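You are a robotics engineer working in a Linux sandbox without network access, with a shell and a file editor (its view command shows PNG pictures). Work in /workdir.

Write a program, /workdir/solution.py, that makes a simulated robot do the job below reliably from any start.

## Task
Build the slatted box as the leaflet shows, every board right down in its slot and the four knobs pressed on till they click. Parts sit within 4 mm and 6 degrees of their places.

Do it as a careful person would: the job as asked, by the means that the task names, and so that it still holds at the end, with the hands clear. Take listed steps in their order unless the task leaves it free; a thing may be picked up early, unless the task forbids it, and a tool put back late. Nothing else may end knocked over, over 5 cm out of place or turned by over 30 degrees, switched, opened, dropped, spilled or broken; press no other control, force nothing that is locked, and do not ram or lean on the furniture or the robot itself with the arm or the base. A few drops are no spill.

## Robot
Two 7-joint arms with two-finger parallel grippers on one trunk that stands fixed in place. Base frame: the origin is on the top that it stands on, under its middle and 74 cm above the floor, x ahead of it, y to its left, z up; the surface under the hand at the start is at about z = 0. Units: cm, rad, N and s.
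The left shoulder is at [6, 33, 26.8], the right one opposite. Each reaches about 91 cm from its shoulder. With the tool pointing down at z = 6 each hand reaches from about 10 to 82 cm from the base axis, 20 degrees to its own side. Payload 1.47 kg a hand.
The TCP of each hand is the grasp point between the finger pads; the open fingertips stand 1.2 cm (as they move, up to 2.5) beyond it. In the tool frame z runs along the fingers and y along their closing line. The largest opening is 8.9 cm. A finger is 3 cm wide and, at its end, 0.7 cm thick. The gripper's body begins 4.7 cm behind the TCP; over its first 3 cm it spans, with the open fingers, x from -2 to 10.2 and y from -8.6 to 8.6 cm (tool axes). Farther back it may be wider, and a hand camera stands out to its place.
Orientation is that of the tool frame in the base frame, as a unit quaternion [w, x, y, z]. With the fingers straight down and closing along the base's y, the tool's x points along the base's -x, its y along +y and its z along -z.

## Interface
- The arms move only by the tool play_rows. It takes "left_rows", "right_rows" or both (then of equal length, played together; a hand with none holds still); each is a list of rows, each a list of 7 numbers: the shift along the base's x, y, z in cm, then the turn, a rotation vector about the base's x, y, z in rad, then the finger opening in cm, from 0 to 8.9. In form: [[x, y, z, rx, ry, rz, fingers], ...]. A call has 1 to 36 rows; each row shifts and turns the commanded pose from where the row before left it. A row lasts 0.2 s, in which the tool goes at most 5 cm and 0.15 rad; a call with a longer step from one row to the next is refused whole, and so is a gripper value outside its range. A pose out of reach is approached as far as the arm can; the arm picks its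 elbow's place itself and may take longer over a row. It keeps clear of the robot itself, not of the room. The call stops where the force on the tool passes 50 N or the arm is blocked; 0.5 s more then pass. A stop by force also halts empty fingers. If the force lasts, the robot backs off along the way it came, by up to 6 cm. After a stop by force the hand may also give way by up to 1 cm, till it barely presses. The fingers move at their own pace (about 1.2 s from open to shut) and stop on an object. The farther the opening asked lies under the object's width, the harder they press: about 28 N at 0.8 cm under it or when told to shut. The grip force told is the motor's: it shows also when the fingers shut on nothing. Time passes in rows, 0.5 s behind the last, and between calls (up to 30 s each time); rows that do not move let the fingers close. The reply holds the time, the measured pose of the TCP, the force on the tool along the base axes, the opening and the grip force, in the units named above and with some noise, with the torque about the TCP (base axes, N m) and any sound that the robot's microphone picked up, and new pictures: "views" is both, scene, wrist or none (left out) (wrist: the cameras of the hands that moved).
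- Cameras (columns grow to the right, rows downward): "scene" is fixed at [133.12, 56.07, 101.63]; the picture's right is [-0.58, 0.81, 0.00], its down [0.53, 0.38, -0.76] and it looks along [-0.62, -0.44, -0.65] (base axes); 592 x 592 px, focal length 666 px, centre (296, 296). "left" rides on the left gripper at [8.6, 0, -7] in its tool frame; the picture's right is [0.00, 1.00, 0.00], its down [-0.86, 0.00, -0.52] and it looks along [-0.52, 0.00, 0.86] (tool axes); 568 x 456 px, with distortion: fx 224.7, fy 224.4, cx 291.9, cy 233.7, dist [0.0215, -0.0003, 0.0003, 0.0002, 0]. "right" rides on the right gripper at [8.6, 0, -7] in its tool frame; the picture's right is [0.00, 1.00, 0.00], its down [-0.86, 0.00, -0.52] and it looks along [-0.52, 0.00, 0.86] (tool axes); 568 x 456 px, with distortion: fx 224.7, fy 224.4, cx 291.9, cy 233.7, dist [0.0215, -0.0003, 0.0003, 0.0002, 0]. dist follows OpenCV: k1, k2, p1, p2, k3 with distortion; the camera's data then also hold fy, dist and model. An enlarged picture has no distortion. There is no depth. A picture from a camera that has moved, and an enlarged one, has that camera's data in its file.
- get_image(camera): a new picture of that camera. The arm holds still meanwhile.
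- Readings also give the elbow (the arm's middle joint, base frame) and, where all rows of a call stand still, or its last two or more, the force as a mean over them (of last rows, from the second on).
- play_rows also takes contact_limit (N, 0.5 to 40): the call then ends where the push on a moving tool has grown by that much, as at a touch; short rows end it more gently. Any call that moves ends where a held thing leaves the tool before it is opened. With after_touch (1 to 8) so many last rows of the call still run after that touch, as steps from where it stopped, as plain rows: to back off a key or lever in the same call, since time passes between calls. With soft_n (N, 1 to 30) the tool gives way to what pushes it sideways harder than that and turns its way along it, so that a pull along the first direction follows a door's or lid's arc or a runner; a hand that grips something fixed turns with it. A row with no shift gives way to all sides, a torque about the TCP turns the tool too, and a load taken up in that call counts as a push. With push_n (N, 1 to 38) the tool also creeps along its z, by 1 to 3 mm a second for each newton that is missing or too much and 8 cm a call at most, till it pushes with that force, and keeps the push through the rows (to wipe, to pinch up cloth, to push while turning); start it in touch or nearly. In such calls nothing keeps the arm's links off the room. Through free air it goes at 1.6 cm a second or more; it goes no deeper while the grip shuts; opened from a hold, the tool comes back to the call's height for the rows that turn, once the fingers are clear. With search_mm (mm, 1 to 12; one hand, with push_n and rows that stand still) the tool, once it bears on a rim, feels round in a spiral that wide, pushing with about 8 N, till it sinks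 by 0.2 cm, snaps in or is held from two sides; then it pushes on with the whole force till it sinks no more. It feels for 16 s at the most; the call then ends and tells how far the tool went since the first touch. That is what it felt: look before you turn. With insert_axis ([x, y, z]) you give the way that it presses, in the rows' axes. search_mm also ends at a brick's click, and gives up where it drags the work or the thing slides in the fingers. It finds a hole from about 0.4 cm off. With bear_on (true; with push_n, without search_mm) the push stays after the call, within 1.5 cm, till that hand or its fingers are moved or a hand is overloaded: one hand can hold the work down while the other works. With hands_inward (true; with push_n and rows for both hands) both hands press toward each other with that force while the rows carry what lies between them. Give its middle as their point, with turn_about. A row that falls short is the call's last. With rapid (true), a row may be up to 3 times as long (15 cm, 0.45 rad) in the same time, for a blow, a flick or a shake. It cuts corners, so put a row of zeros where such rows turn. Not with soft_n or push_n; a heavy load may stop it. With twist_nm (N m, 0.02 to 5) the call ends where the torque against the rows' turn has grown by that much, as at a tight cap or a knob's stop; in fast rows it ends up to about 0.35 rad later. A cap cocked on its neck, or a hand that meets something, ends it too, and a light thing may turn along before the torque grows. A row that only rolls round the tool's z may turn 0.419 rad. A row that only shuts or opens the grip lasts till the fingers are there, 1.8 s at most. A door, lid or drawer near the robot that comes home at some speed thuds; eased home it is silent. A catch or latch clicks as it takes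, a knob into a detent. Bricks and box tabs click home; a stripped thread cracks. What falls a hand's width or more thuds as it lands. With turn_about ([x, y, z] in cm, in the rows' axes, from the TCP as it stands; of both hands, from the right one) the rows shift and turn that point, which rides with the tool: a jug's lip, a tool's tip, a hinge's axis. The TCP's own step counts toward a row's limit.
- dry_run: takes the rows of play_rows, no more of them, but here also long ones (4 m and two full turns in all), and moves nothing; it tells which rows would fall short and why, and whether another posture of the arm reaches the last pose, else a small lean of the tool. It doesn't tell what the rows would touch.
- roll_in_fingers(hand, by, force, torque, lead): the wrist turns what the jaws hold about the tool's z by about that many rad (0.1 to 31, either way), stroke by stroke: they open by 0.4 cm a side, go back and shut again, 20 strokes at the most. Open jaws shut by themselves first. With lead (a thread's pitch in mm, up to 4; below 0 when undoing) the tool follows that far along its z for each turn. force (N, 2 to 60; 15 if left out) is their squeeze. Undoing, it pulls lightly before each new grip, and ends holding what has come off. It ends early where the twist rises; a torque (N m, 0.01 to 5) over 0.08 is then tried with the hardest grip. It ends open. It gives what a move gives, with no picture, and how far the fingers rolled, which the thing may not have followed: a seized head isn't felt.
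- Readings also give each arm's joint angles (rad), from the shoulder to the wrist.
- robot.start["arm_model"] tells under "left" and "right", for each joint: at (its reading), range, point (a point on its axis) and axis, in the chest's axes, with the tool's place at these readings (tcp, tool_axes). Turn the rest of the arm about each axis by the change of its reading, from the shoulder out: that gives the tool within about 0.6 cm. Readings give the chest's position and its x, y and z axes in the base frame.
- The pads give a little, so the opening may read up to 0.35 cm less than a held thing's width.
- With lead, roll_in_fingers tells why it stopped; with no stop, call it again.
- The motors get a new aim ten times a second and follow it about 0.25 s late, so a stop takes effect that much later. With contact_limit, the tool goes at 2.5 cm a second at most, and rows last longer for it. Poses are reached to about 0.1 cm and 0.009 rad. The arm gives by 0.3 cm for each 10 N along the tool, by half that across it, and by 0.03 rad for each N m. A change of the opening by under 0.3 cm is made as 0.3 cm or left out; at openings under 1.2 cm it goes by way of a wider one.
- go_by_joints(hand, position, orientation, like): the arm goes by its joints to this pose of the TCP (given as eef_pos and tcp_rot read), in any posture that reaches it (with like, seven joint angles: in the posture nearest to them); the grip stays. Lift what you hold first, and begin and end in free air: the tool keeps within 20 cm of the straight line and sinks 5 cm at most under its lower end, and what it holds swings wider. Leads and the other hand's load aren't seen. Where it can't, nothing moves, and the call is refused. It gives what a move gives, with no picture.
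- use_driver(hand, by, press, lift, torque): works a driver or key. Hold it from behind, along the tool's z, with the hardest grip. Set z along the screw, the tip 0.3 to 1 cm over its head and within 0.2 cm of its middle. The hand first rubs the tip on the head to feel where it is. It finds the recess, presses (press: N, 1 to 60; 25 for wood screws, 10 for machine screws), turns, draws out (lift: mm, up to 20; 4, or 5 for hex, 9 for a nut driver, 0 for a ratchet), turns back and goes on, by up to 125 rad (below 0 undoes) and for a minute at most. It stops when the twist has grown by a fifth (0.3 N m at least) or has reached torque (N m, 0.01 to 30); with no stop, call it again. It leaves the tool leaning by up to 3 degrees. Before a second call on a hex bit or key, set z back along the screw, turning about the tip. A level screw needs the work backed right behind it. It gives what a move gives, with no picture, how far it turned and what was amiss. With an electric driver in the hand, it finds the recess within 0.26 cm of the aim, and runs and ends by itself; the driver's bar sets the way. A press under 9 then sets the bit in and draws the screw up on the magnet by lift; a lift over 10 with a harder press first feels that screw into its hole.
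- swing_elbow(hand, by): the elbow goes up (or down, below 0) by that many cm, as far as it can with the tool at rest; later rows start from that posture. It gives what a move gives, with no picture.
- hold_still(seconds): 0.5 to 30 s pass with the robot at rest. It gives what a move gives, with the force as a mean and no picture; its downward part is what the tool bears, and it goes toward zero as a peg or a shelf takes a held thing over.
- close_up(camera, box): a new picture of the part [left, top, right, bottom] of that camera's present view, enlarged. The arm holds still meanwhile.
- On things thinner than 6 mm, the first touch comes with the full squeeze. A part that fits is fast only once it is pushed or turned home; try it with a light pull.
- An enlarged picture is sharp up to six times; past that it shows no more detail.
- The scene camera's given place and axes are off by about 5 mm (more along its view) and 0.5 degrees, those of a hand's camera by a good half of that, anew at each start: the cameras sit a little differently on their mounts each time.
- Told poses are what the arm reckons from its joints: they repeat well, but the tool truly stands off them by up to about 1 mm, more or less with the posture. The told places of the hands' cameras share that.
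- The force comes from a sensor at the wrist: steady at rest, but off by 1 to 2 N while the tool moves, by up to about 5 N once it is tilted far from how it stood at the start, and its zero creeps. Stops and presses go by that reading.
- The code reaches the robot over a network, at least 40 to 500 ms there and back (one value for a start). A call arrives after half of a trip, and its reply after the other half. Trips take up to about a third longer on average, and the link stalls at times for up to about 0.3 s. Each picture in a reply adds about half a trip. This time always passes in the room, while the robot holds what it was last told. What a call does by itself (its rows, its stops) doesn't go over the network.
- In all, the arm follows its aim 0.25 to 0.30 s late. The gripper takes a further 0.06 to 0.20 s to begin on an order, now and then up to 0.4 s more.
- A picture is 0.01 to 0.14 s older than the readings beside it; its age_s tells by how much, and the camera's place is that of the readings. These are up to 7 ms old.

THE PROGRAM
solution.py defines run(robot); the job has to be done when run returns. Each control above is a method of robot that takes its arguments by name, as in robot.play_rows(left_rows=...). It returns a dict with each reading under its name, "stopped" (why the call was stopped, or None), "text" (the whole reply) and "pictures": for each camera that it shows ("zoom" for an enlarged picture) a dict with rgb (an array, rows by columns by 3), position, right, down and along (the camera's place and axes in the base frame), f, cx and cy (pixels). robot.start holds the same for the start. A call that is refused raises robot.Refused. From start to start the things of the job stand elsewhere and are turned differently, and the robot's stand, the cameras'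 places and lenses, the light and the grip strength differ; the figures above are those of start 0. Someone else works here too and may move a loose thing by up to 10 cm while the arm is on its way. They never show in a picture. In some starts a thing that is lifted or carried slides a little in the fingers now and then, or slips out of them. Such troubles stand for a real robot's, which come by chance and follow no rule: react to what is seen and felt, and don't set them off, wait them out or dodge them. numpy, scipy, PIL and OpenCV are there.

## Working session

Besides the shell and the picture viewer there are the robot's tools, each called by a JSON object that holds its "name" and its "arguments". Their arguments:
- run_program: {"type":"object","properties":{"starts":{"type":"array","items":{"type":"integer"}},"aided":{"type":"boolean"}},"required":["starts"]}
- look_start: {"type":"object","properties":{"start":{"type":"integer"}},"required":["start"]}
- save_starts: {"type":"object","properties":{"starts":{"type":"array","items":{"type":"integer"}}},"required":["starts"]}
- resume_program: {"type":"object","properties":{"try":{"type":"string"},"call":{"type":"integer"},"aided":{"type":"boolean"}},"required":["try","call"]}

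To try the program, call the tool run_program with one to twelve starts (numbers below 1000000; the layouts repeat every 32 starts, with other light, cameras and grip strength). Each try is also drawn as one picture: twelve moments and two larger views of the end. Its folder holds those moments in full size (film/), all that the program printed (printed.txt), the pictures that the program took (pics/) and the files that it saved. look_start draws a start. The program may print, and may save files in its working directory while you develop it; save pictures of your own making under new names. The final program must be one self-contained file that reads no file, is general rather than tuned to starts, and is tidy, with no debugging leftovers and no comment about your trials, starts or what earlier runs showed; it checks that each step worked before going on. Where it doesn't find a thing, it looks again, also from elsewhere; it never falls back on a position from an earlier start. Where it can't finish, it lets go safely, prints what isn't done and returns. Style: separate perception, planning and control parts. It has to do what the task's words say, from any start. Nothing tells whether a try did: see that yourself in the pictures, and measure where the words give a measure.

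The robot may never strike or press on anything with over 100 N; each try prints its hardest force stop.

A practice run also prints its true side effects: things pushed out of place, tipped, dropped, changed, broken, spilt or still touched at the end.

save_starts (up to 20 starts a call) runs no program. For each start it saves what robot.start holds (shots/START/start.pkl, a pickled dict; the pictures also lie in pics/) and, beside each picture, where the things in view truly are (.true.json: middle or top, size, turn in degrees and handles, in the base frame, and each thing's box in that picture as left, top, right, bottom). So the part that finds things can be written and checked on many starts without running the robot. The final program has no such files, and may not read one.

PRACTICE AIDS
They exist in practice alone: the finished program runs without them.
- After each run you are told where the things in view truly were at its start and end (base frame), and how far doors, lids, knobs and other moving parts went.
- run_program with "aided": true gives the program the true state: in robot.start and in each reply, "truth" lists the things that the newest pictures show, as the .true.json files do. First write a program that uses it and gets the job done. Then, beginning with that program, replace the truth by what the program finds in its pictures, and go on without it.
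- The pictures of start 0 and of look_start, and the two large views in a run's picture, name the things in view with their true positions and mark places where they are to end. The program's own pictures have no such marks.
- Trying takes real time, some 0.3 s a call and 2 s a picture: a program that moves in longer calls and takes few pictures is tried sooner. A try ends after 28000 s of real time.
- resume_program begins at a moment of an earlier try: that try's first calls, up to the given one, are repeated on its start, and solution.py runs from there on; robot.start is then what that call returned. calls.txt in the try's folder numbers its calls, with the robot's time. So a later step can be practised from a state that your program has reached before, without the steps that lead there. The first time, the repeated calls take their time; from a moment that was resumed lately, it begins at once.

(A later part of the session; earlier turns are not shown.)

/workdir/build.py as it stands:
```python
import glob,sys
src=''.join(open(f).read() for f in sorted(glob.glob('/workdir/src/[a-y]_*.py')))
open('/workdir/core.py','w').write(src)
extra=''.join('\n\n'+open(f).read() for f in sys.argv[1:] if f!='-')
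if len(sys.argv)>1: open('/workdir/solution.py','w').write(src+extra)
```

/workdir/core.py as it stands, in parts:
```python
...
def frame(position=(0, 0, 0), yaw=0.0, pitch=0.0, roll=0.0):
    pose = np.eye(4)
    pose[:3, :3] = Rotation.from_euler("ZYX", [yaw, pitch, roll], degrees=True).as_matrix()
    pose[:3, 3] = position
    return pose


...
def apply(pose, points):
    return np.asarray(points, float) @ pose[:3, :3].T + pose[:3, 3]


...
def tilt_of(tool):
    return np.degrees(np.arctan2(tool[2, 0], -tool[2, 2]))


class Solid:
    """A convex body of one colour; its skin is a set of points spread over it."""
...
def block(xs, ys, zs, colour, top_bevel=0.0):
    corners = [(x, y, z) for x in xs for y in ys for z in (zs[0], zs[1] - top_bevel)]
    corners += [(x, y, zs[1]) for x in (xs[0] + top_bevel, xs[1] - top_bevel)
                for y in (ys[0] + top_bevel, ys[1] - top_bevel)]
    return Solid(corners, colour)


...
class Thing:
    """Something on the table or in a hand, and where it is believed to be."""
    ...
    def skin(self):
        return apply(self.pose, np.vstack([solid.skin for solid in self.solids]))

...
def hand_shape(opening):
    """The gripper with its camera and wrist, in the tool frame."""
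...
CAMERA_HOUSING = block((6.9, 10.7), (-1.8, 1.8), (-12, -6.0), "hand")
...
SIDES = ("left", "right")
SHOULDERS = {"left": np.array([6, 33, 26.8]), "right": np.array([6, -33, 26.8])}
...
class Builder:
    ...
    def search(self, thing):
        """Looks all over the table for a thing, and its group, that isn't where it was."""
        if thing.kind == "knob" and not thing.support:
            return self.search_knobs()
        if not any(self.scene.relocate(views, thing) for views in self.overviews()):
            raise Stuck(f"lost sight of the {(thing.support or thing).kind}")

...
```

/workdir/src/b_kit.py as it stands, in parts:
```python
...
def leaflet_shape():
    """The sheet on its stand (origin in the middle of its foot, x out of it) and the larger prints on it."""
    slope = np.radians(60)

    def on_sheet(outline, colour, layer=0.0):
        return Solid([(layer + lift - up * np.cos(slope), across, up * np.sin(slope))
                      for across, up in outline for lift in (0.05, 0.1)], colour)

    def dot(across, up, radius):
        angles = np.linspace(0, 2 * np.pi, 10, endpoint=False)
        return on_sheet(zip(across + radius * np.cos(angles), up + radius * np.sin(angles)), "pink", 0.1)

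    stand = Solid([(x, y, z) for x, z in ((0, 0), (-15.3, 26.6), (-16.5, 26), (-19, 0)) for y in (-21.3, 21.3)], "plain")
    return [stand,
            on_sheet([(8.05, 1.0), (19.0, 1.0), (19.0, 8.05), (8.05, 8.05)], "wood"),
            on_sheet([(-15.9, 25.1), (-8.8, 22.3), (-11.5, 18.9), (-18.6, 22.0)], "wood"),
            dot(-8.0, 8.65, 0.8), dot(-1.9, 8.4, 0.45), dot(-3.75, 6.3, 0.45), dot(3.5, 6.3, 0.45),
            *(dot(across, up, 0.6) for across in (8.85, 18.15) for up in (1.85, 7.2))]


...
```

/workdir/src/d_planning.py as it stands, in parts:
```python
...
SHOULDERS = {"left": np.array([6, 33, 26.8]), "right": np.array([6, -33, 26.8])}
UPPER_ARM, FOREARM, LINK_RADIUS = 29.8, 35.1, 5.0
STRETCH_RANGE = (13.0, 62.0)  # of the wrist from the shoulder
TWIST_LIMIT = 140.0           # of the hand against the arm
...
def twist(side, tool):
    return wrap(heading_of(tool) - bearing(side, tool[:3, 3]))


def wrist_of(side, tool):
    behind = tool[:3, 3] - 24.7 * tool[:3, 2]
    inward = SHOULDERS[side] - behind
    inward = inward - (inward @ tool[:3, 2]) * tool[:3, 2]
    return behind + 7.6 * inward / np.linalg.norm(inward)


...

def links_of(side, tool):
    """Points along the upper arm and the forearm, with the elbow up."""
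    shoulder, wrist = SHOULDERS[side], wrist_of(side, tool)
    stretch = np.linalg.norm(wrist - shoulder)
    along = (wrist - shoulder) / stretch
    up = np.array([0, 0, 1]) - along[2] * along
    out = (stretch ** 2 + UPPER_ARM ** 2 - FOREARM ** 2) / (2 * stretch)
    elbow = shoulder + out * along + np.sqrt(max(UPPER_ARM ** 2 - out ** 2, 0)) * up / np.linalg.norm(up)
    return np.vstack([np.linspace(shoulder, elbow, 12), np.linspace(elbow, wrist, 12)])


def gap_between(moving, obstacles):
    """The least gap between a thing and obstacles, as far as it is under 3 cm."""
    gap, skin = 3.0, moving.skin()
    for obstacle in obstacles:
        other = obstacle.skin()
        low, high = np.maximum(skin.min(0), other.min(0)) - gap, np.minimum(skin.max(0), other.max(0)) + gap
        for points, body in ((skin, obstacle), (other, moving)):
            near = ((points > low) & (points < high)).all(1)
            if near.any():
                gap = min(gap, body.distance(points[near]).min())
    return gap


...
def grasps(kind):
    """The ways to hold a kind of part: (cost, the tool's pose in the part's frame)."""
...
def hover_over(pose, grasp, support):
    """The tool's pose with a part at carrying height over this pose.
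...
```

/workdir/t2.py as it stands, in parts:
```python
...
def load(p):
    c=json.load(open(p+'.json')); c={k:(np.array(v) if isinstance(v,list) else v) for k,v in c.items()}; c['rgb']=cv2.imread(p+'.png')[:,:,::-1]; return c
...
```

{"name": "resume_program", "arguments": {"try": "013_start10", "call": 25}}

```text
start 10: the program ran to its end; ended at 165 s after 54 calls; force stops 0; side effects: sc post3 is still touched; picture: runs/015_start10/film.png
truly, at the start (base frame, cm): mortised floor board middle [55.3, 0.7, 0.9], turned 135.0 degrees; corner post middle [43.2, 35.2, 6.8], turned -157.0 degrees; corner post middle [40.7, 40.9, 6.8], turned 113.0 degrees; corner post middle [35.0, 38.5, 6.8], turned -157.0 degrees; corner post middle [37.5, 32.8, 6.8], turned -67.0 degrees; side slat middle [57.1, -32.1, 2.8], turned 104.0 degrees; side slat middle [65.2, -30.1, 2.8], turned 104.0 degrees; side slat middle [61.2, -31.1, 2.8], turned 104.0 degrees; side slat middle [53.0, -33.1, 2.8], turned 104.0 degrees; end board middle [60.3, 22.7, 5.4], turned -169.0 degrees; end board middle [58.7, 31.1, 5.4], turned -169.0 degrees; divider board middle [59.5, 26.9, 5.4], turned -169.0 degrees; post knob middle [35.0, -39.7, 1.2], turned 113.0 degrees; post knob middle [43.2, -22.0, 1.2], turned -110.0 degrees; post knob middle [46.3, -31.1, 1.2], turned -1.0 degrees; post knob middle [36.5, -21.7, 1.2], turned 118.0 degrees
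truly, at the end (base frame, cm): mortised floor board middle [55.3, 0.7, 0.9], turned 135.0 degrees; corner post middle [43.2, 35.2, 6.8], turned -157.0 degrees; corner post middle [40.7, 40.9, 6.8], turned 113.0 degrees; corner post middle [35.0, 38.5, 6.8], turned -157.0 degrees; corner post middle [63.1, 0.0, 22.2], turned -60.0 degrees; side slat middle [57.1, -32.1, 2.8], turned 104.0 degrees; side slat middle [65.2, -30.1, 2.8], turned 104.0 degrees; side slat middle [61.2, -31.1, 2.8], turned 104.0 degrees; side slat middle [53.0, -33.1, 2.8], turned 104.0 degrees; end board middle [60.3, 22.7, 5.4], turned -169.0 degrees; end board middle [58.7, 31.1, 5.4], turned -169.0 degrees; divider board middle [59.5, 26.9, 5.4], turned -169.0 degrees; post knob middle [35.0, -39.7, 1.2], turned 113.0 degrees; post knob middle [43.2, -22.0, 1.2], turned -110.0 degrees; post knob middle [46.3, -31.1, 1.2], turned -1.0 degrees; post holder middle [39.1, 36.9, 1.1], turned 113.0 degrees
6 []
  out 127.6 [62.21, 17.55, 20.39] el [26.1, -21.51, 45.49] top 46.3 d 7.2 up 7.2 []
  down 128.9 [62.2, 17.56, 20.38] el [27.01, -22.4, 45.0] top 46.3 d 7.2 up 7.2 []
  down 130.3 [62.18, 17.58, 20.38] el [27.92, -23.2, 44.39] top 46.3 d 7.2 up 7.2 []
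  down 131.6 [62.19, 17.56, 20.38] el [28.77, -23.99, 43.82] top 46.3 d 7.1 up 7.2 []
  down 132.9 [62.21, 17.57, 20.38] el [29.79, -24.89, 42.8] top 46.3 d 7.1 up 7.2 []
  down 134.2 [62.16, 17.58, 20.43] el [30.59, -25.61, 41.89] top 46.3 d 7.0 up 7.2 ['the right upper arm leant on something, up to 20 N']
back 136.4 [55.05, 11.18, 25.93] el [25.38, -32.91, 49.4] top 53.4 d 9.3 up 9.3 ['the right upper arm leant on something, up to 20 N']
swing 138.1 [55.09, 11.17, 25.98] el [19.11, -27.4, 52.91] top 53.4 d 9.3 up 9.3 ['right hand out of reach, approached as far as the arm can: row 1']
go b30 140.2 [63.14, -0.05, 25.95] el [19.62, -29.62, 53.12] top 53.4 d 9.5 up 9.4 []
swing 141.5 [63.08, -0.0, 25.93] el [19.62, -29.62, 53.12] top 53.5 d 9.5 up 9.4 ['right hand out of reach, approached as far as the arm can: row 1']
  out 143.1 [64.22, 0.59, 25.25] el [20.79, -29.3, 52.3] top 52.8 d 9.4 up 9.3 []
  out 144.6 [65.19, 1.2, 24.52] el [22.0, -28.89, 51.6] top 52.1 d 9.2 up 9.1 []
  out 146.2 [66.25, 1.82, 23.79] el [23.08, -28.4, 50.71] top 51.3 d 9.0 up 8.8 []
  out 147.7 [67.34, 2.36, 23.14] el [24.1, -27.9, 49.8] top 50.4 d 8.8 up 8.6 []
  out 149.2 [68.35, 2.95, 22.39] el [25.2, -27.4, 48.87] top 49.5 d 8.6 up 8.4 []
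  out 150.7 [69.38, 3.55, 21.66] el [26.1, -26.92, 47.89] top 48.5 d 8.4 up 8.1 []
  out 152.3 [70.38, 4.18, 21.0] el [26.99, -26.3, 46.83] top 47.5 d 8.2 up 7.8 []
  out 153.8 [71.43, 4.78, 20.21] el [27.9, -25.58, 45.49] top 46.3 d 7.8 up 7.5 []
  down 155.2 [71.43, 4.77, 20.23] el [28.9, -27.12, 44.89] top 46.3 d 7.9 up 7.5 []
  down 156.5 [71.42, 4.75, 20.19] el [29.58, -28.07, 44.32] top 46.3 d 8.0 up 7.5 []
  down 157.9 [71.43, 4.77, 20.25] el [30.21, -29.0, 43.6] top 46.3 d 8.0 up 7.5 []
  down 159.2 [71.44, 4.76, 20.26] el [31.01, -29.99, 42.7] top 46.3 d 8.0 up 7.5 []
  down 160.5 [71.37, 4.88, 20.33] el [31.7, -30.92, 41.7] top 46.3 d 8.1 up 7.5 ['the right upper arm leant on something, up to 22 N']
back 162.7 [63.2, -0.05, 25.92] el [25.19, -37.0, 49.22] top 53.4 d 9.7 up 9.4 ['the right upper arm leant on something, up to 22 N']
swing 164.4 [63.23, -0.12, 25.93] el [20.59, -31.12, 52.69] top 53.4 d 9.5 up 9.4 ['right hand out of reach, approached as far as the arm can: row 1']
```

```bash
cd /workdir && head -36 runs/015_start10/printed.txt | cut -c1-150
```

```text
swing 84.0 [37.55, 32.87, 24.44] el [15.0, -12.61, 46.61] top 46.7 d 7.6 up 7.8 ['right hand out of reach, approached as far as the arm can: row 1']
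go b55 86.3 [43.82, 21.16, 26.05] el [16.21, -23.71, 53.21] top 53.4 d 9.2 up 9.3 []
swing 87.5 [43.89, 21.06, 26.0] el [16.21, -23.71, 53.21] top 53.4 d 9.2 up 9.3 ['right hand out of reach, approached as far as the arm can: row 1']
  out 89.1 [44.51, 22.07, 25.25] el [17.12, -22.9, 52.48] top 52.8 d 9.0 up 9.2 []
  out 90.6 [45.22, 23.09, 24.64] el [18.0, -22.01, 51.69] top 52.1 d 8.8 up 8.9 []
  out 92.2 [45.92, 24.09, 23.87] el [18.77, -21.1, 50.91] top 51.3 d 8.6 up 8.7 []
  out 93.7 [46.64, 25.08, 23.18] el [19.6, -20.2, 49.99] top 50.4 d 8.3 up 8.4 []
  out 95.2 [47.31, 26.04, 22.43] el [20.19, -19.3, 49.1] top 49.5 d 8.0 up 8.1 []
  out 96.8 [47.92, 27.08, 21.72] el [20.9, -18.41, 48.0] top 48.5 d 7.7 up 7.9 []
  out 98.4 [48.64, 28.0, 21.04] el [21.5, -17.5, 47.02] top 47.4 d 7.4 up 7.6 []
  out 100.0 [49.3, 29.01, 20.24] el [22.02, -16.51, 45.7] top 46.2 d 7.0 up 7.2 []
  down 101.3 [49.35, 29.0, 20.32] el [23.2, -17.28, 45.29] top 46.2 d 6.9 up 7.2 []
  down 102.7 [49.27, 29.03, 20.26] el [24.79, -18.19, 44.49] top 46.2 d 6.6 up 7.2 []
  down 104.0 [49.3, 29.02, 20.33] el [25.81, -18.8, 43.91] top 46.2 d 6.5 up 7.2 []
  down 105.3 [49.33, 29.0, 20.33] el [26.79, -19.31, 43.2] top 46.2 d 6.3 up 7.2 []
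  down 106.6 [49.28, 29.03, 20.3] el [27.71, -19.8, 42.3] top 46.2 d 6.1 up 7.2 []
  down 107.9 [49.31, 29.0, 20.31] el [28.2, -20.09, 41.79] top 46.2 d 6.0 up 7.2 ['the right upper arm leant on something, up to 4 N']
back 110.0 [43.79, 21.09, 26.02] el [24.82, -28.53, 49.41] top 53.4 d 8.8 up 9.3 ['the right upper arm leant on something, up to 4 N']
swing 111.8 [43.85, 21.07, 25.95] el [17.8, -24.68, 52.9] top 53.4 d 9.2 up 9.3 ['right hand out of reach, approached as far as the arm can: row 1']
go b42 114.1 [55.05, 11.14, 26.02] el [18.79, -27.12, 52.99] top 53.4 d 9.3 up 9.3 []
swing 115.3 [55.02, 11.17, 26.05] el [18.71, -27.09, 52.97] top 53.5 d 9.3 up 9.3 ['right hand out of reach, approached as far as the arm can: row 1']
  out 116.9 [55.93, 12.01, 25.36] el [19.91, -26.49, 52.3] top 52.8 d 9.2 up 9.2 []
  out 118.4 [56.84, 12.76, 24.65] el [20.9, -25.91, 51.61] top 52.1 d 9.0 up 8.9 []
  out 119.9 [57.71, 13.59, 23.9] el [21.92, -25.21, 50.68] top 51.3 d 8.8 up 8.7 []
  out 121.4 [58.6, 14.31, 23.17] el [22.92, -24.49, 49.8] top 50.5 d 8.5 up 8.4 []
  out 123.0 [59.49, 15.18, 22.5] el [23.81, -23.81, 48.8] top 49.6 d 8.3 up 8.2 []
  out 124.5 [60.42, 15.94, 21.81] el [24.58, -23.0, 47.81] top 48.6 d 8.0 up 7.9 []
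  out 126.0 [61.29, 16.8, 21.04] el [25.4, -22.19, 46.69] top 47.5 d 7.6 up 7.6 []
  out 127.6 [62.21, 17.55, 20.39] el [26.1, -21.51, 45.49] top 46.3 d 7.2 up 7.2 []
  down 128.9 [62.2, 17.56, 20.38] el [27.01, -22.4, 45.0] top 46.3 d 7.2 up 7.2 []
  down 130.3 [62.18, 17.58, 20.38] el [27.92, -23.2, 44.39] top 46.3 d 7.2 up 7.2 []
  down 131.6 [62.19, 17.56, 20.38] el [28.77, -23.99, 43.82] top 46.3 d 7.1 up 7.2 []
  down 132.9 [62.21, 17.57, 20.38] el [29.79, -24.89, 42.8] top 46.3 d 7.1 up 7.2 []
  down 134.2 [62.16, 17.58, 20.43] el [30.59, -25.61, 41.89] top 46.3 d 7.0 up 7.2 ['the right upper arm leant on something, up to 20 N']
back 136.4 [55.05, 11.18, 25.93] el [25.38, -32.91, 49.4] top 53.4 d 9.3 up 9.3 ['the right upper arm leant on something, up to 20 N']
swing 138.1 [55.09, 11.17, 25.98] el [19.11, -27.4, 52.91] top 53.4 d 9.3 up 9.3 ['right hand out of reach, approached as far as the arm can: row 1']
```

```bash
cd /workdir && cat > t12.py <<'EOF'
from dv import *
import re,glob
import matplotlib
EOF
cat > t12.py <<'EOF'
from dv import *
import re,glob
model,LOG=pickle.load(open('runs/015_start10/probe.pkl','rb'))
def corner_in_link2(j,leaf,side='right'):
    sg=1 if side=='right' else -1
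    P=Thing('leaflet',leaf).skin()-SHOULDERS[side]; P=P[np.linalg.norm(P,axis=1).argmin()][None]
    Rm=Rotation.from_euler('ZY',[sg*j[0],j[1]]).as_matrix()
    return (P@Rm)[0]
leaf=frame((29.36,-4.43,0),-0.7)
for j,E,ex in LOG:
    if any('leant' in e for e in ex) or j[1]>0.9: print(np.round(np.degrees(j[:3])),corner_in_link2(j,leaf).round(1),any('leant' in e for e in ex))
print('safe, nearest:')
for run in ('013_start10','013_start3','013_start0'):
    st,C=pickle.load(open(f'runs/{run}/calls.pkl','rb'))
    m=re.search(r'fit leaflet.* at \[(.*?), (.*?), .*?\] (\S+)',open(f'runs/{run}/log.txt').read()); leaf=frame((float(m[1]),float(m[2]),0),float(m[3]))
    for side in SIDES:
        L=[(np.hypot(c[0],c[1]*1.0),np.round(np.degrees(r[side+'_joint angles'][:3])),c.round(1)) for n,kw,r in C if side+'_rows' in kw for c in [corner_in_link2(r[side+'_joint angles'],leaf,side)]]
        L.sort(key=lambda x:x[2][0]); print(run,side,[(l[1].tolist(),l[2].tolist()) for l in [l for l in L if l[2][2]>2][:4]])
L=pickle.load(open('leaflets.pkl','rb')); print(type(L))
for k in range(32):
    P=Thing('leaflet',L[k]).skin(); print(k,[ (np.linalg.norm(P-SHOULDERS[s],axis=1).min().round(1).item()) for s in SIDES],end='; ')
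EOF
python t12.py
```

```text
[22. 52. 53.] [6.1 4.5 6.5] False
[20. 54. 56.] [5.9 4.7 6.6] True
[-1. 36. 70.] [5.7 7.6 3.1] True
[ 7. 54. 57.] [5.1 6.6 5.5] True
[-14.  36.  70.] [4.1 8.9 2. ] True
[-5. 54. 57.] [4.1 8.  4.3] True
[-27.  37.  70.] [2.5 9.6 0.9] True
safe, nearest:
013_start10 left [([125.0, 51.0, -132.0], [6.2, 15.0, 6.4]), ([126.0, 50.0, -133.0], [6.2, 15.1, 6.2]), ([125.0, 43.0, -121.0], [7.1, 15.0, 5.5]), ([120.0, 31.0, -110.0], [9.1, 14.2, 4.5])]
013_start10 right [([-117.0, -21.0, 123.0], [-9.3, 2.5, 2.7]), ([-117.0, -21.0, 123.0], [-9.3, 2.5, 2.7]), ([-129.0, -28.0, 144.0], [-9.2, 0.4, 4.0]), ([-144.0, -23.0, 139.0], [-9.2, -2.2, 3.1])]
013_start3 left [([28.0, 38.0, -1.0], [10.2, -12.4, 6.8]), ([29.0, 39.0, -3.0], [10.2, -12.2, 7.1]), ([29.0, 39.0, -3.0], [10.2, -12.2, 7.1]), ([29.0, 38.0, -3.0], [10.2, -12.2, 7.1])]
013_start3 right [([-21.0, 41.0, 29.0], [5.2, 9.8, 3.5]), ([-22.0, 36.0, 32.0], [5.3, 9.9, 2.9]), ([-21.0, 41.0, 29.0], [5.3, 9.8, 3.5]), ([-21.0, 41.0, 29.0], [5.3, 9.8, 3.5])]
013_start0 left [([78.0, 52.0, -59.0], [7.8, 9.3, 7.7]), ([62.0, 59.0, -41.0], [7.8, 5.9, 10.5]), ([62.0, 59.0, -41.0], [7.8, 6.0, 10.5]), ([62.0, 58.0, -42.0], [8.1, 6.0, 10.3])]
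013_start0 right [([6.0, 37.0, 7.0], [7.1, 14.2, 4.3]), ([6.0, 37.0, 7.0], [7.1, 14.2, 4.3]), ([6.0, 35.0, 7.0], [7.2, 14.2, 4.1]), ([6.0, 34.0, 8.0], [7.3, 14.2, 3.9])]
<class 'dict'>
0 [13.9, 17.4]; 1 [14.5, 16.4]; 2 [16.7, 9.0]; 3 [17.5, 12.7]; 4 [14.3, 15.2]; 5 [12.3, 13.3]; 6 [13.5, 17.6]; 7 [15.2, 13.4]; 8 [18.8, 9.8]; 9 [17.4, 15.0]; 10 [18.7, 6.4]; 11 [18.9, 13.7]; 12 [15.6, 12.7]; 13 [15.9, 10.4]; 14 [14.9, 9.7]; 15 [9.0, 18.5]; 16 [14.1, 15.7]; 17 [10.5, 17.8]; 18 [17.5, 16.7]; 19 [25.0, 9.9]; 20 [17.7, 19.0]; 21 [11.3, 20.8]; 22 [11.1, 16.1]; 23 [11.1, 16.1]; 24 [19.4, 16.7]; 25 [10.6, 19.6]; 26 [17.6, 16.5]; 27 [10.0, 16.7]; 28 [13.8, 14.1]; 29 [9.0, 24.1]; 30 [20.1, 19.5]; 31 [10.8, 18.6]; 
```

```bash
cd /workdir && ls runs/013_start10/film | head -20 && python - <<'EOF'
import cv2,glob,numpy as np
ims=[]
for r,k in (('013_start10',1),('013_start10',2),('013_start3',4),('013_start3',8),('013_start10',7),('013_start8',3)):
    f=sorted(glob.glob(f'/workdir/runs/{r}/film/*'))[k]; im=cv2.imread(f); h,w=im.shape[:2]
    ims.append(cv2.resize(im[:int(h*.55),int(w*.3):],(480,378),interpolation=cv2.INTER_CUBIC))
cv2.imwrite('/workdir/pics/sh.png',np.vstack([np.hstack(ims[:3]),np.hstack(ims[3:])]))
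EOF
```

```text
00_0s.png
01_30s.png
02_63s.png
03_107s.png
04_138s.png
05_174s.png
06_219s.png
07_276s.png
08_347s.png
09_493s.png
10_613s.png
11_743s.png
```

View /workdir/pics/sh.png

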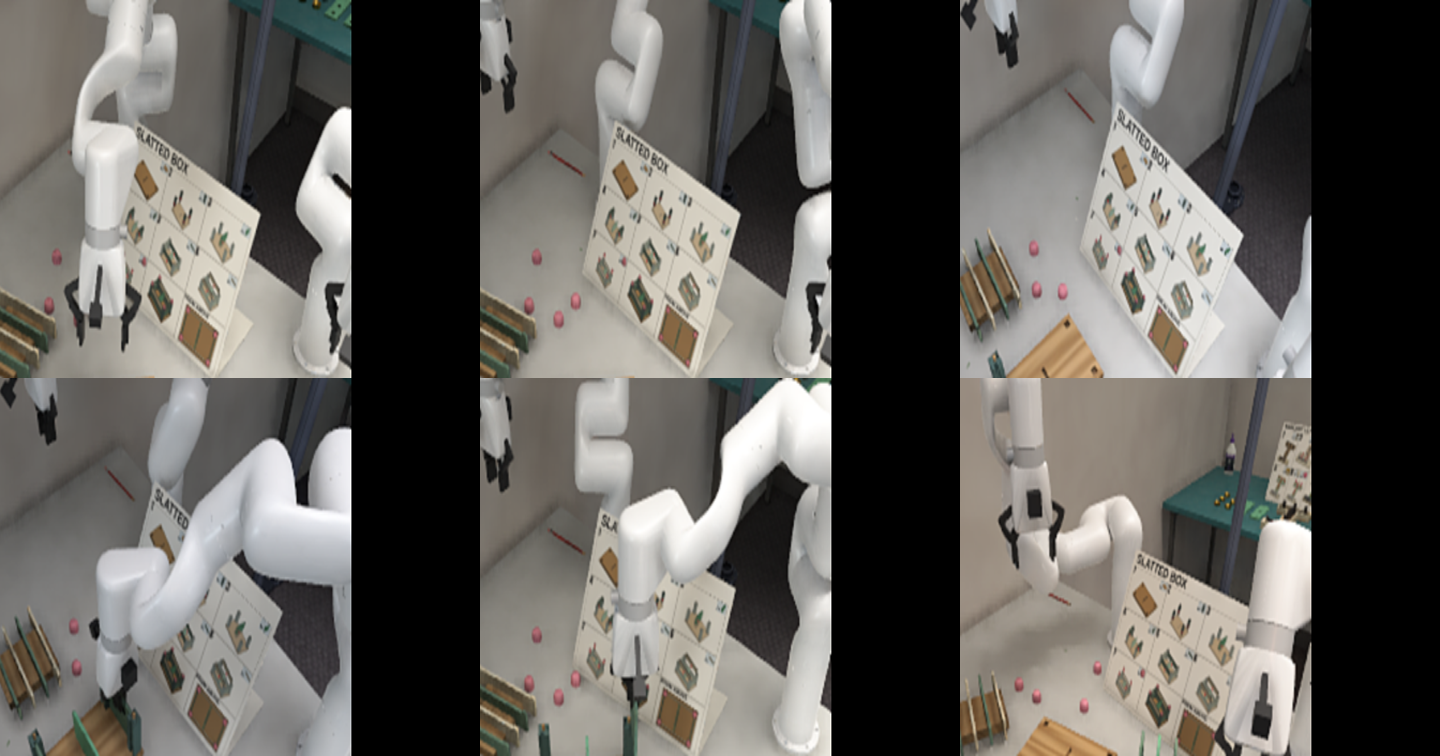

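```bash
cd /workdir && python - <<'EOF'
p='src/d_planning.py'; s=open(p).read()
a=s.index('def links_of'); b=s.index('def gap_between')
s=s[:a]+'''def top_elbow(side, tool):
    """Where the elbow is when it is as high as it can be."""
    shoulder, wrist = SHOULDERS[side], wrist_of(side, tool)
    stretch = np.linalg.norm(wrist - shoulder)
    along = (wrist - shoulder) / stretch
    up = np.array([0, 0, 1]) - along[2] * along
    out = (stretch ** 2 + UPPER_ARM ** 2 - FOREARM ** 2) / (2 * stretch)
    return shoulder + out * along + np.sqrt(max(UPPER_ARM ** 2 - out ** 2, 0)) * up / np.linalg.norm(up)


def links_of(side, tool):
    """Points along the upper arm, which begins to the left of the shoulder, and the forearm; the elbow is up."""
    shoulder, elbow, wrist = SHOULDERS[side], top_elbow(side, tool), wrist_of(side, tool)
    left = np.cross((0, 0, 1), wrist - shoulder)
    left /= np.linalg.norm(left)
    top = shoulder + Rotation.from_rotvec(-ELBOW_CRANK * left).apply(elbow - shoulder)
    return np.vstack([np.linspace(shoulder + 3.5 * left, top, 14), np.linspace(elbow, wrist, 10)[:-2]])


'''+s[b:]
s=s.replace('''UPPER_ARM, FOREARM, LINK_RADIUS = 29.8, 35.1, 5.0
''','''UPPER_ARM, FOREARM, LINK_RADIUS = 29.8, 35.1, 7.0
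ELBOW_CRANK = 0.178           # rad by which the elbow lies ahead of the upper arm's axis
''')
open(p,'w').write(s)
EOF
python build.py; grep -h "fit leaflet\|locate leaflet" runs/013_start{0,3,8}/log.txt | cut -c1-150; cat tplan.py; cat > t13.py <<'EOF'
from dv import *
leaf=Thing('leaflet',frame((30.1,-3.2,0),6)); 
import re
m=re.search(r'fit leaflet.* at \[(.*?), (.*?), .*?\] (\S+)',open('runs/013_start3/log.txt').read()); leaf.pose=frame((float(m[1]),float(m[2]),0),float(m[3]))
k=frame((22.7,-29,0)); side='right'
for cost,g in grasps('knob'):
    out=[]
    for turn in range(0,360,15):
        P=k@frame(yaw=turn); way=(P@g,hover_over(P,g,None)); T=np.linspace(*way,5)
        gap=min(gap_between(Thing('hand',t,[*hand_shape(4.4),CAMERA_HOUSING]),[leaf]) for t in T)
        st=min(np.linalg.norm(wrist_of(side,t)-SHOULDERS[side]) for t in T); lk=min(cdist(leaf.skin(),links_of(side,t)).min() for t in T)
        if gap>-0.5: out.append('%d(g%.1f s%.0f l%.0f tw%.0f)'%(turn,gap,st,lk,twist(side,way[0])))
    print(round(tilt_of(g)),' '.join(out))
EOF
python t13.py
```

```text
   locate leaflet [(0.81, [31.1, 0.7], -7), (0.66, [30.5, 0.4], -7), (0.31, [36.4, 27.7], 140), (0.05, [23.1, 26.0], -154)]
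   fit leaflet(1) moved [0.25, 0.7, 0.27] rot [0.13, 0.12, 0.22] met 105/123=0.85 at [31.47, 1.34, 0.27] -6.4
   locate leaflet [(0.88, [29.0, -3.5], 6), (0.87, [29.0, -3.5], 6), (0.6, [14.9, 19.0], -146), (0.51, [28.8, -5.0], 4)]
   fit leaflet(1) moved [0.54, 0.31, 0.15] rot [-0.18, 0.14, 0.29] met 108/124=0.87 at [29.54, -3.18, 0.15] 5.9
   locate leaflet [(0.89, [29.6, -4.4], -5), (0.89, [29.6, -4.4], -5), (0.51, [19.0, 19.2], -147), (0.09, [37.8, 1.9], 35)]
   fit leaflet(1) moved [0.13, 0.0, 0.2] rot [0.05, 0.07, 0.41] met 75/90=0.83 at [29.71, -4.46, 0.2] -5.0
from dv import *
import sys
L=pickle.load(open('leaflets.pkl','rb'))
for s in range(int(sys.argv[1]),32,2):
    W=stats.world(s)+[Thing('leaflet',L[s])]; fl=[t for t in W if t.kind=='floor'][0]; o='%2d'%s; [setattr(t,'support',fl) for t in W if t.kind!='knob']; t0=time.time()
    for kind,depth,places in STEPS:
        seats=[Seat(kind,p,fl,depth,SYMMETRY[kind]) for p in places]; o+=' |'
        for _ in range(9):
            parts=[t for t in W if t.kind==kind and t.seat not in seats]
            free=[q for q in seats if all(t.seat is not q for t in W)]
            if not free: break
            tr=next_transfer(W,parts,free)
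            if not tr: o+=' FAIL'; break
            c,turn=best_turn(tr.side,kind,tr.grasp,tr.seat.pose,tr.seat.support,tr.seat.turns,[t for t in W if t is not tr.part])
            a=hover_over(tr.part.pose@frame(yaw=tr.pick_turn),tr.grasp,tr.part.support); b=hover_over(tr.seat.pose@frame(yaw=turn),tr.grasp,tr.seat.support)
            ps=route(tr.side,a,b,WIDTHS[kind],W,(tr.part,inverse(tr.grasp)))
            flag='' if len(ps)==len(sweep(tr.side,a,b)) else '^' if max(p[2,3] for p in ps)>39 else '~'
            if max(np.linalg.norm(wrist_of(tr.side,p)-SHOULDERS[tr.side]) for p in ps)>63: flag+='!'
            tr.part.pose=tr.seat.pose@frame(yaw=turn); tr.part.seat=tr.seat
            o+=' %s%d%s%s'%(tr.side[0],round(tilt_of(tr.grasp)),'' if tr.seat in seats else '*',flag)
            if 'slat' in kind: o+='(%.1f)'%tr.grasp[0,3]
    print(o,'%.0fs'%(time.time()-t0),flush=True)
0 
10 
20 
30 
38 
-10 
-20 240(g-0.5 s5 l8 tw-133) 255(g-0.2 s8 l8 tw-118) 270(g0.3 s10 l8 tw-103) 285(g0.3 s12 l8 tw-88) 300(g-0.0 s14 l9 tw-73)
-30 240(g-0.1 s5 l7 tw-133) 255(g0.2 s8 l8 tw-118) 270(g0.8 s11 l8 tw-103) 285(g0.7 s14 l8 tw-88) 300(g0.1 s17 l8 tw-73) 315(g-0.2 s19 l9 tw-58)
```

```bash
cd /workdir && cat > pv.py <<'EOF'
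import pickle,sys,cv2,numpy as np
st,C=pickle.load(open(f'runs/{sys.argv[1]}/calls.pkl','rb'))
ims=[]
for k in sys.argv[2:]:
    im=cv2.imdecode(list(C[int(k)-1][2]['pictures'].values())[0]['rgb'],1)[:,:,::-1]; im=cv2.resize(im,(568,456)); cv2.putText(im,k,(5,25),0,.8,(0,0,255),2); ims.append(im)
n=min(3,len(ims))
while len(ims)%n: ims.append(ims[0]*0)
cv2.imwrite('pics/pv.png',np.vstack([np.hstack(ims[i:i+n]) for i in range(0,len(ims),n)]))
EOF
python pv.py 013_start3 2 4; python - <<'EOF'
import cv2,numpy as np
a=cv2.imread('/workdir/pics/pv.png'); b=cv2.imread('/workdir/runs/013_start3/film/'+sorted(__import__('os').listdir('/workdir/runs/013_start3/film'))[-1]); print(b.shape)
b=cv2.resize(b[60:330,200:536],(568,456),interpolation=cv2.INTER_CUBIC)
cv2.imwrite('/workdir/pics/pv.png',np.hstack([a,b]))
EOF
```

```text
(400, 640, 3)
```

View /workdir/pics/pv.png

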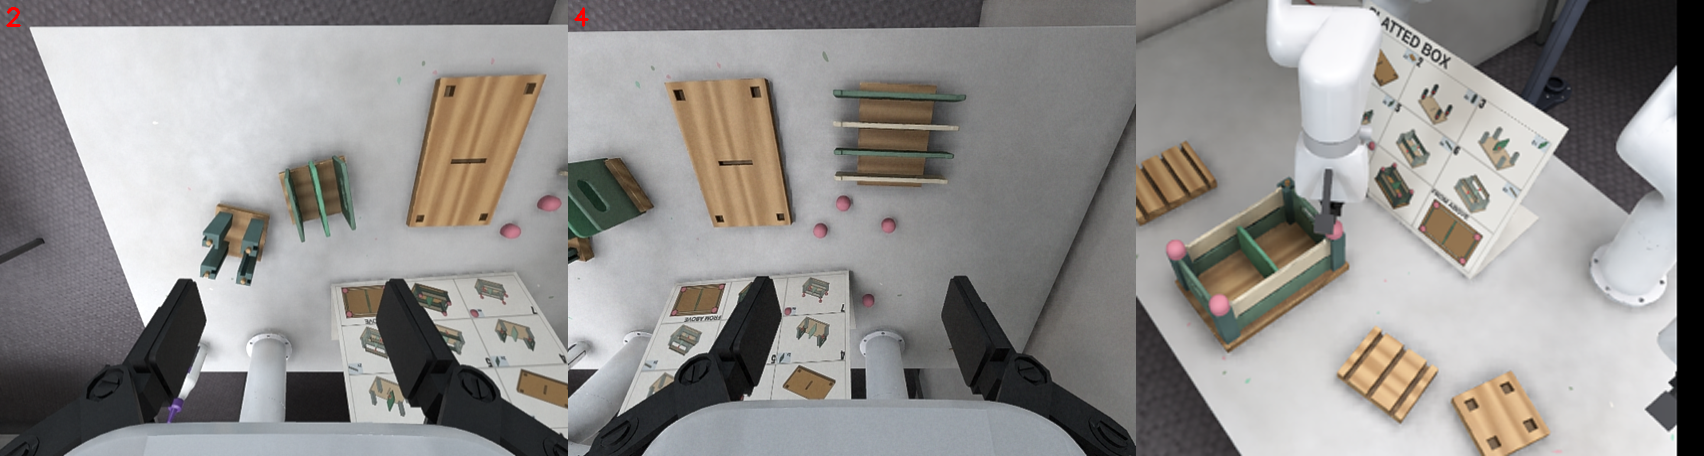

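```bash
cd /workdir && python - <<'EOF'
p='src/b_kit.py'; s=open(p).read()
s=s.replace('''    stand = Solid([(x, y, z) for x, z in ((0, 0), (-15.3, 26.6), (-16.5, 26), (-19, 0)) for y in (-21.3, 21.3)], "plain")
    return [stand,
''','''    sheet = Solid([(x, y, z) for x, z in ((0, 0), (-15.3, 26.6), (-16.0, 26.2), (-0.8, 0)) for y in (-21.3, 21.3)], "plain")
    return [sheet, block((-17, 0), (-21.3, 21.3), (0, 0.5), "plain"),
''')
open(p,'w').write(s)
EOF
python build.py; python t13.py
```

```text
0 
10 60(g-0.3 s7 l9 tw47) 75(g-0.4 s8 l9 tw62) 90(g-0.4 s9 l10 tw77)
20 30(g0.2 s1 l0 tw17) 45(g-0.3 s3 l5 tw32) 60(g-0.4 s5 l9 tw47)
30 0(g0.5 s3 l1 tw-13) 15(g0.6 s5 l8 tw2) 30(g0.4 s2 l7 tw17) 45(g-0.3 s2 l1 tw32) 135(g-0.4 s19 l9 tw122)
38 0(g0.7 s3 l1 tw-13) 15(g0.6 s6 l12 tw2) 30(g0.6 s3 l7 tw17) 45(g0.1 s3 l1 tw32) 120(g-0.4 s19 l9 tw107) 135(g0.0 s22 l9 tw122)
-10 
-20 210(g0.2 s1 l0 tw-163) 225(g-0.0 s3 l5 tw-148) 240(g-0.1 s5 l9 tw-133) 255(g0.2 s8 l9 tw-118) 270(g0.5 s10 l9 tw-103) 285(g0.3 s12 l9 tw-88) 300(g-0.0 s14 l9 tw-73) 315(g-0.4 s15 l10 tw-58)
-30 180(g0.4 s3 l1 tw167) 195(g0.6 s5 l8 tw-178) 210(g0.6 s2 l7 tw-163) 225(g0.7 s2 l1 tw-148) 240(g0.9 s5 l8 tw-133) 255(g1.2 s8 l9 tw-118) 270(g1.3 s11 l9 tw-103) 285(g1.2 s14 l9 tw-88) 300(g1.0 s17 l9 tw-73) 315(g-0.0 s19 l9 tw-58)
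```

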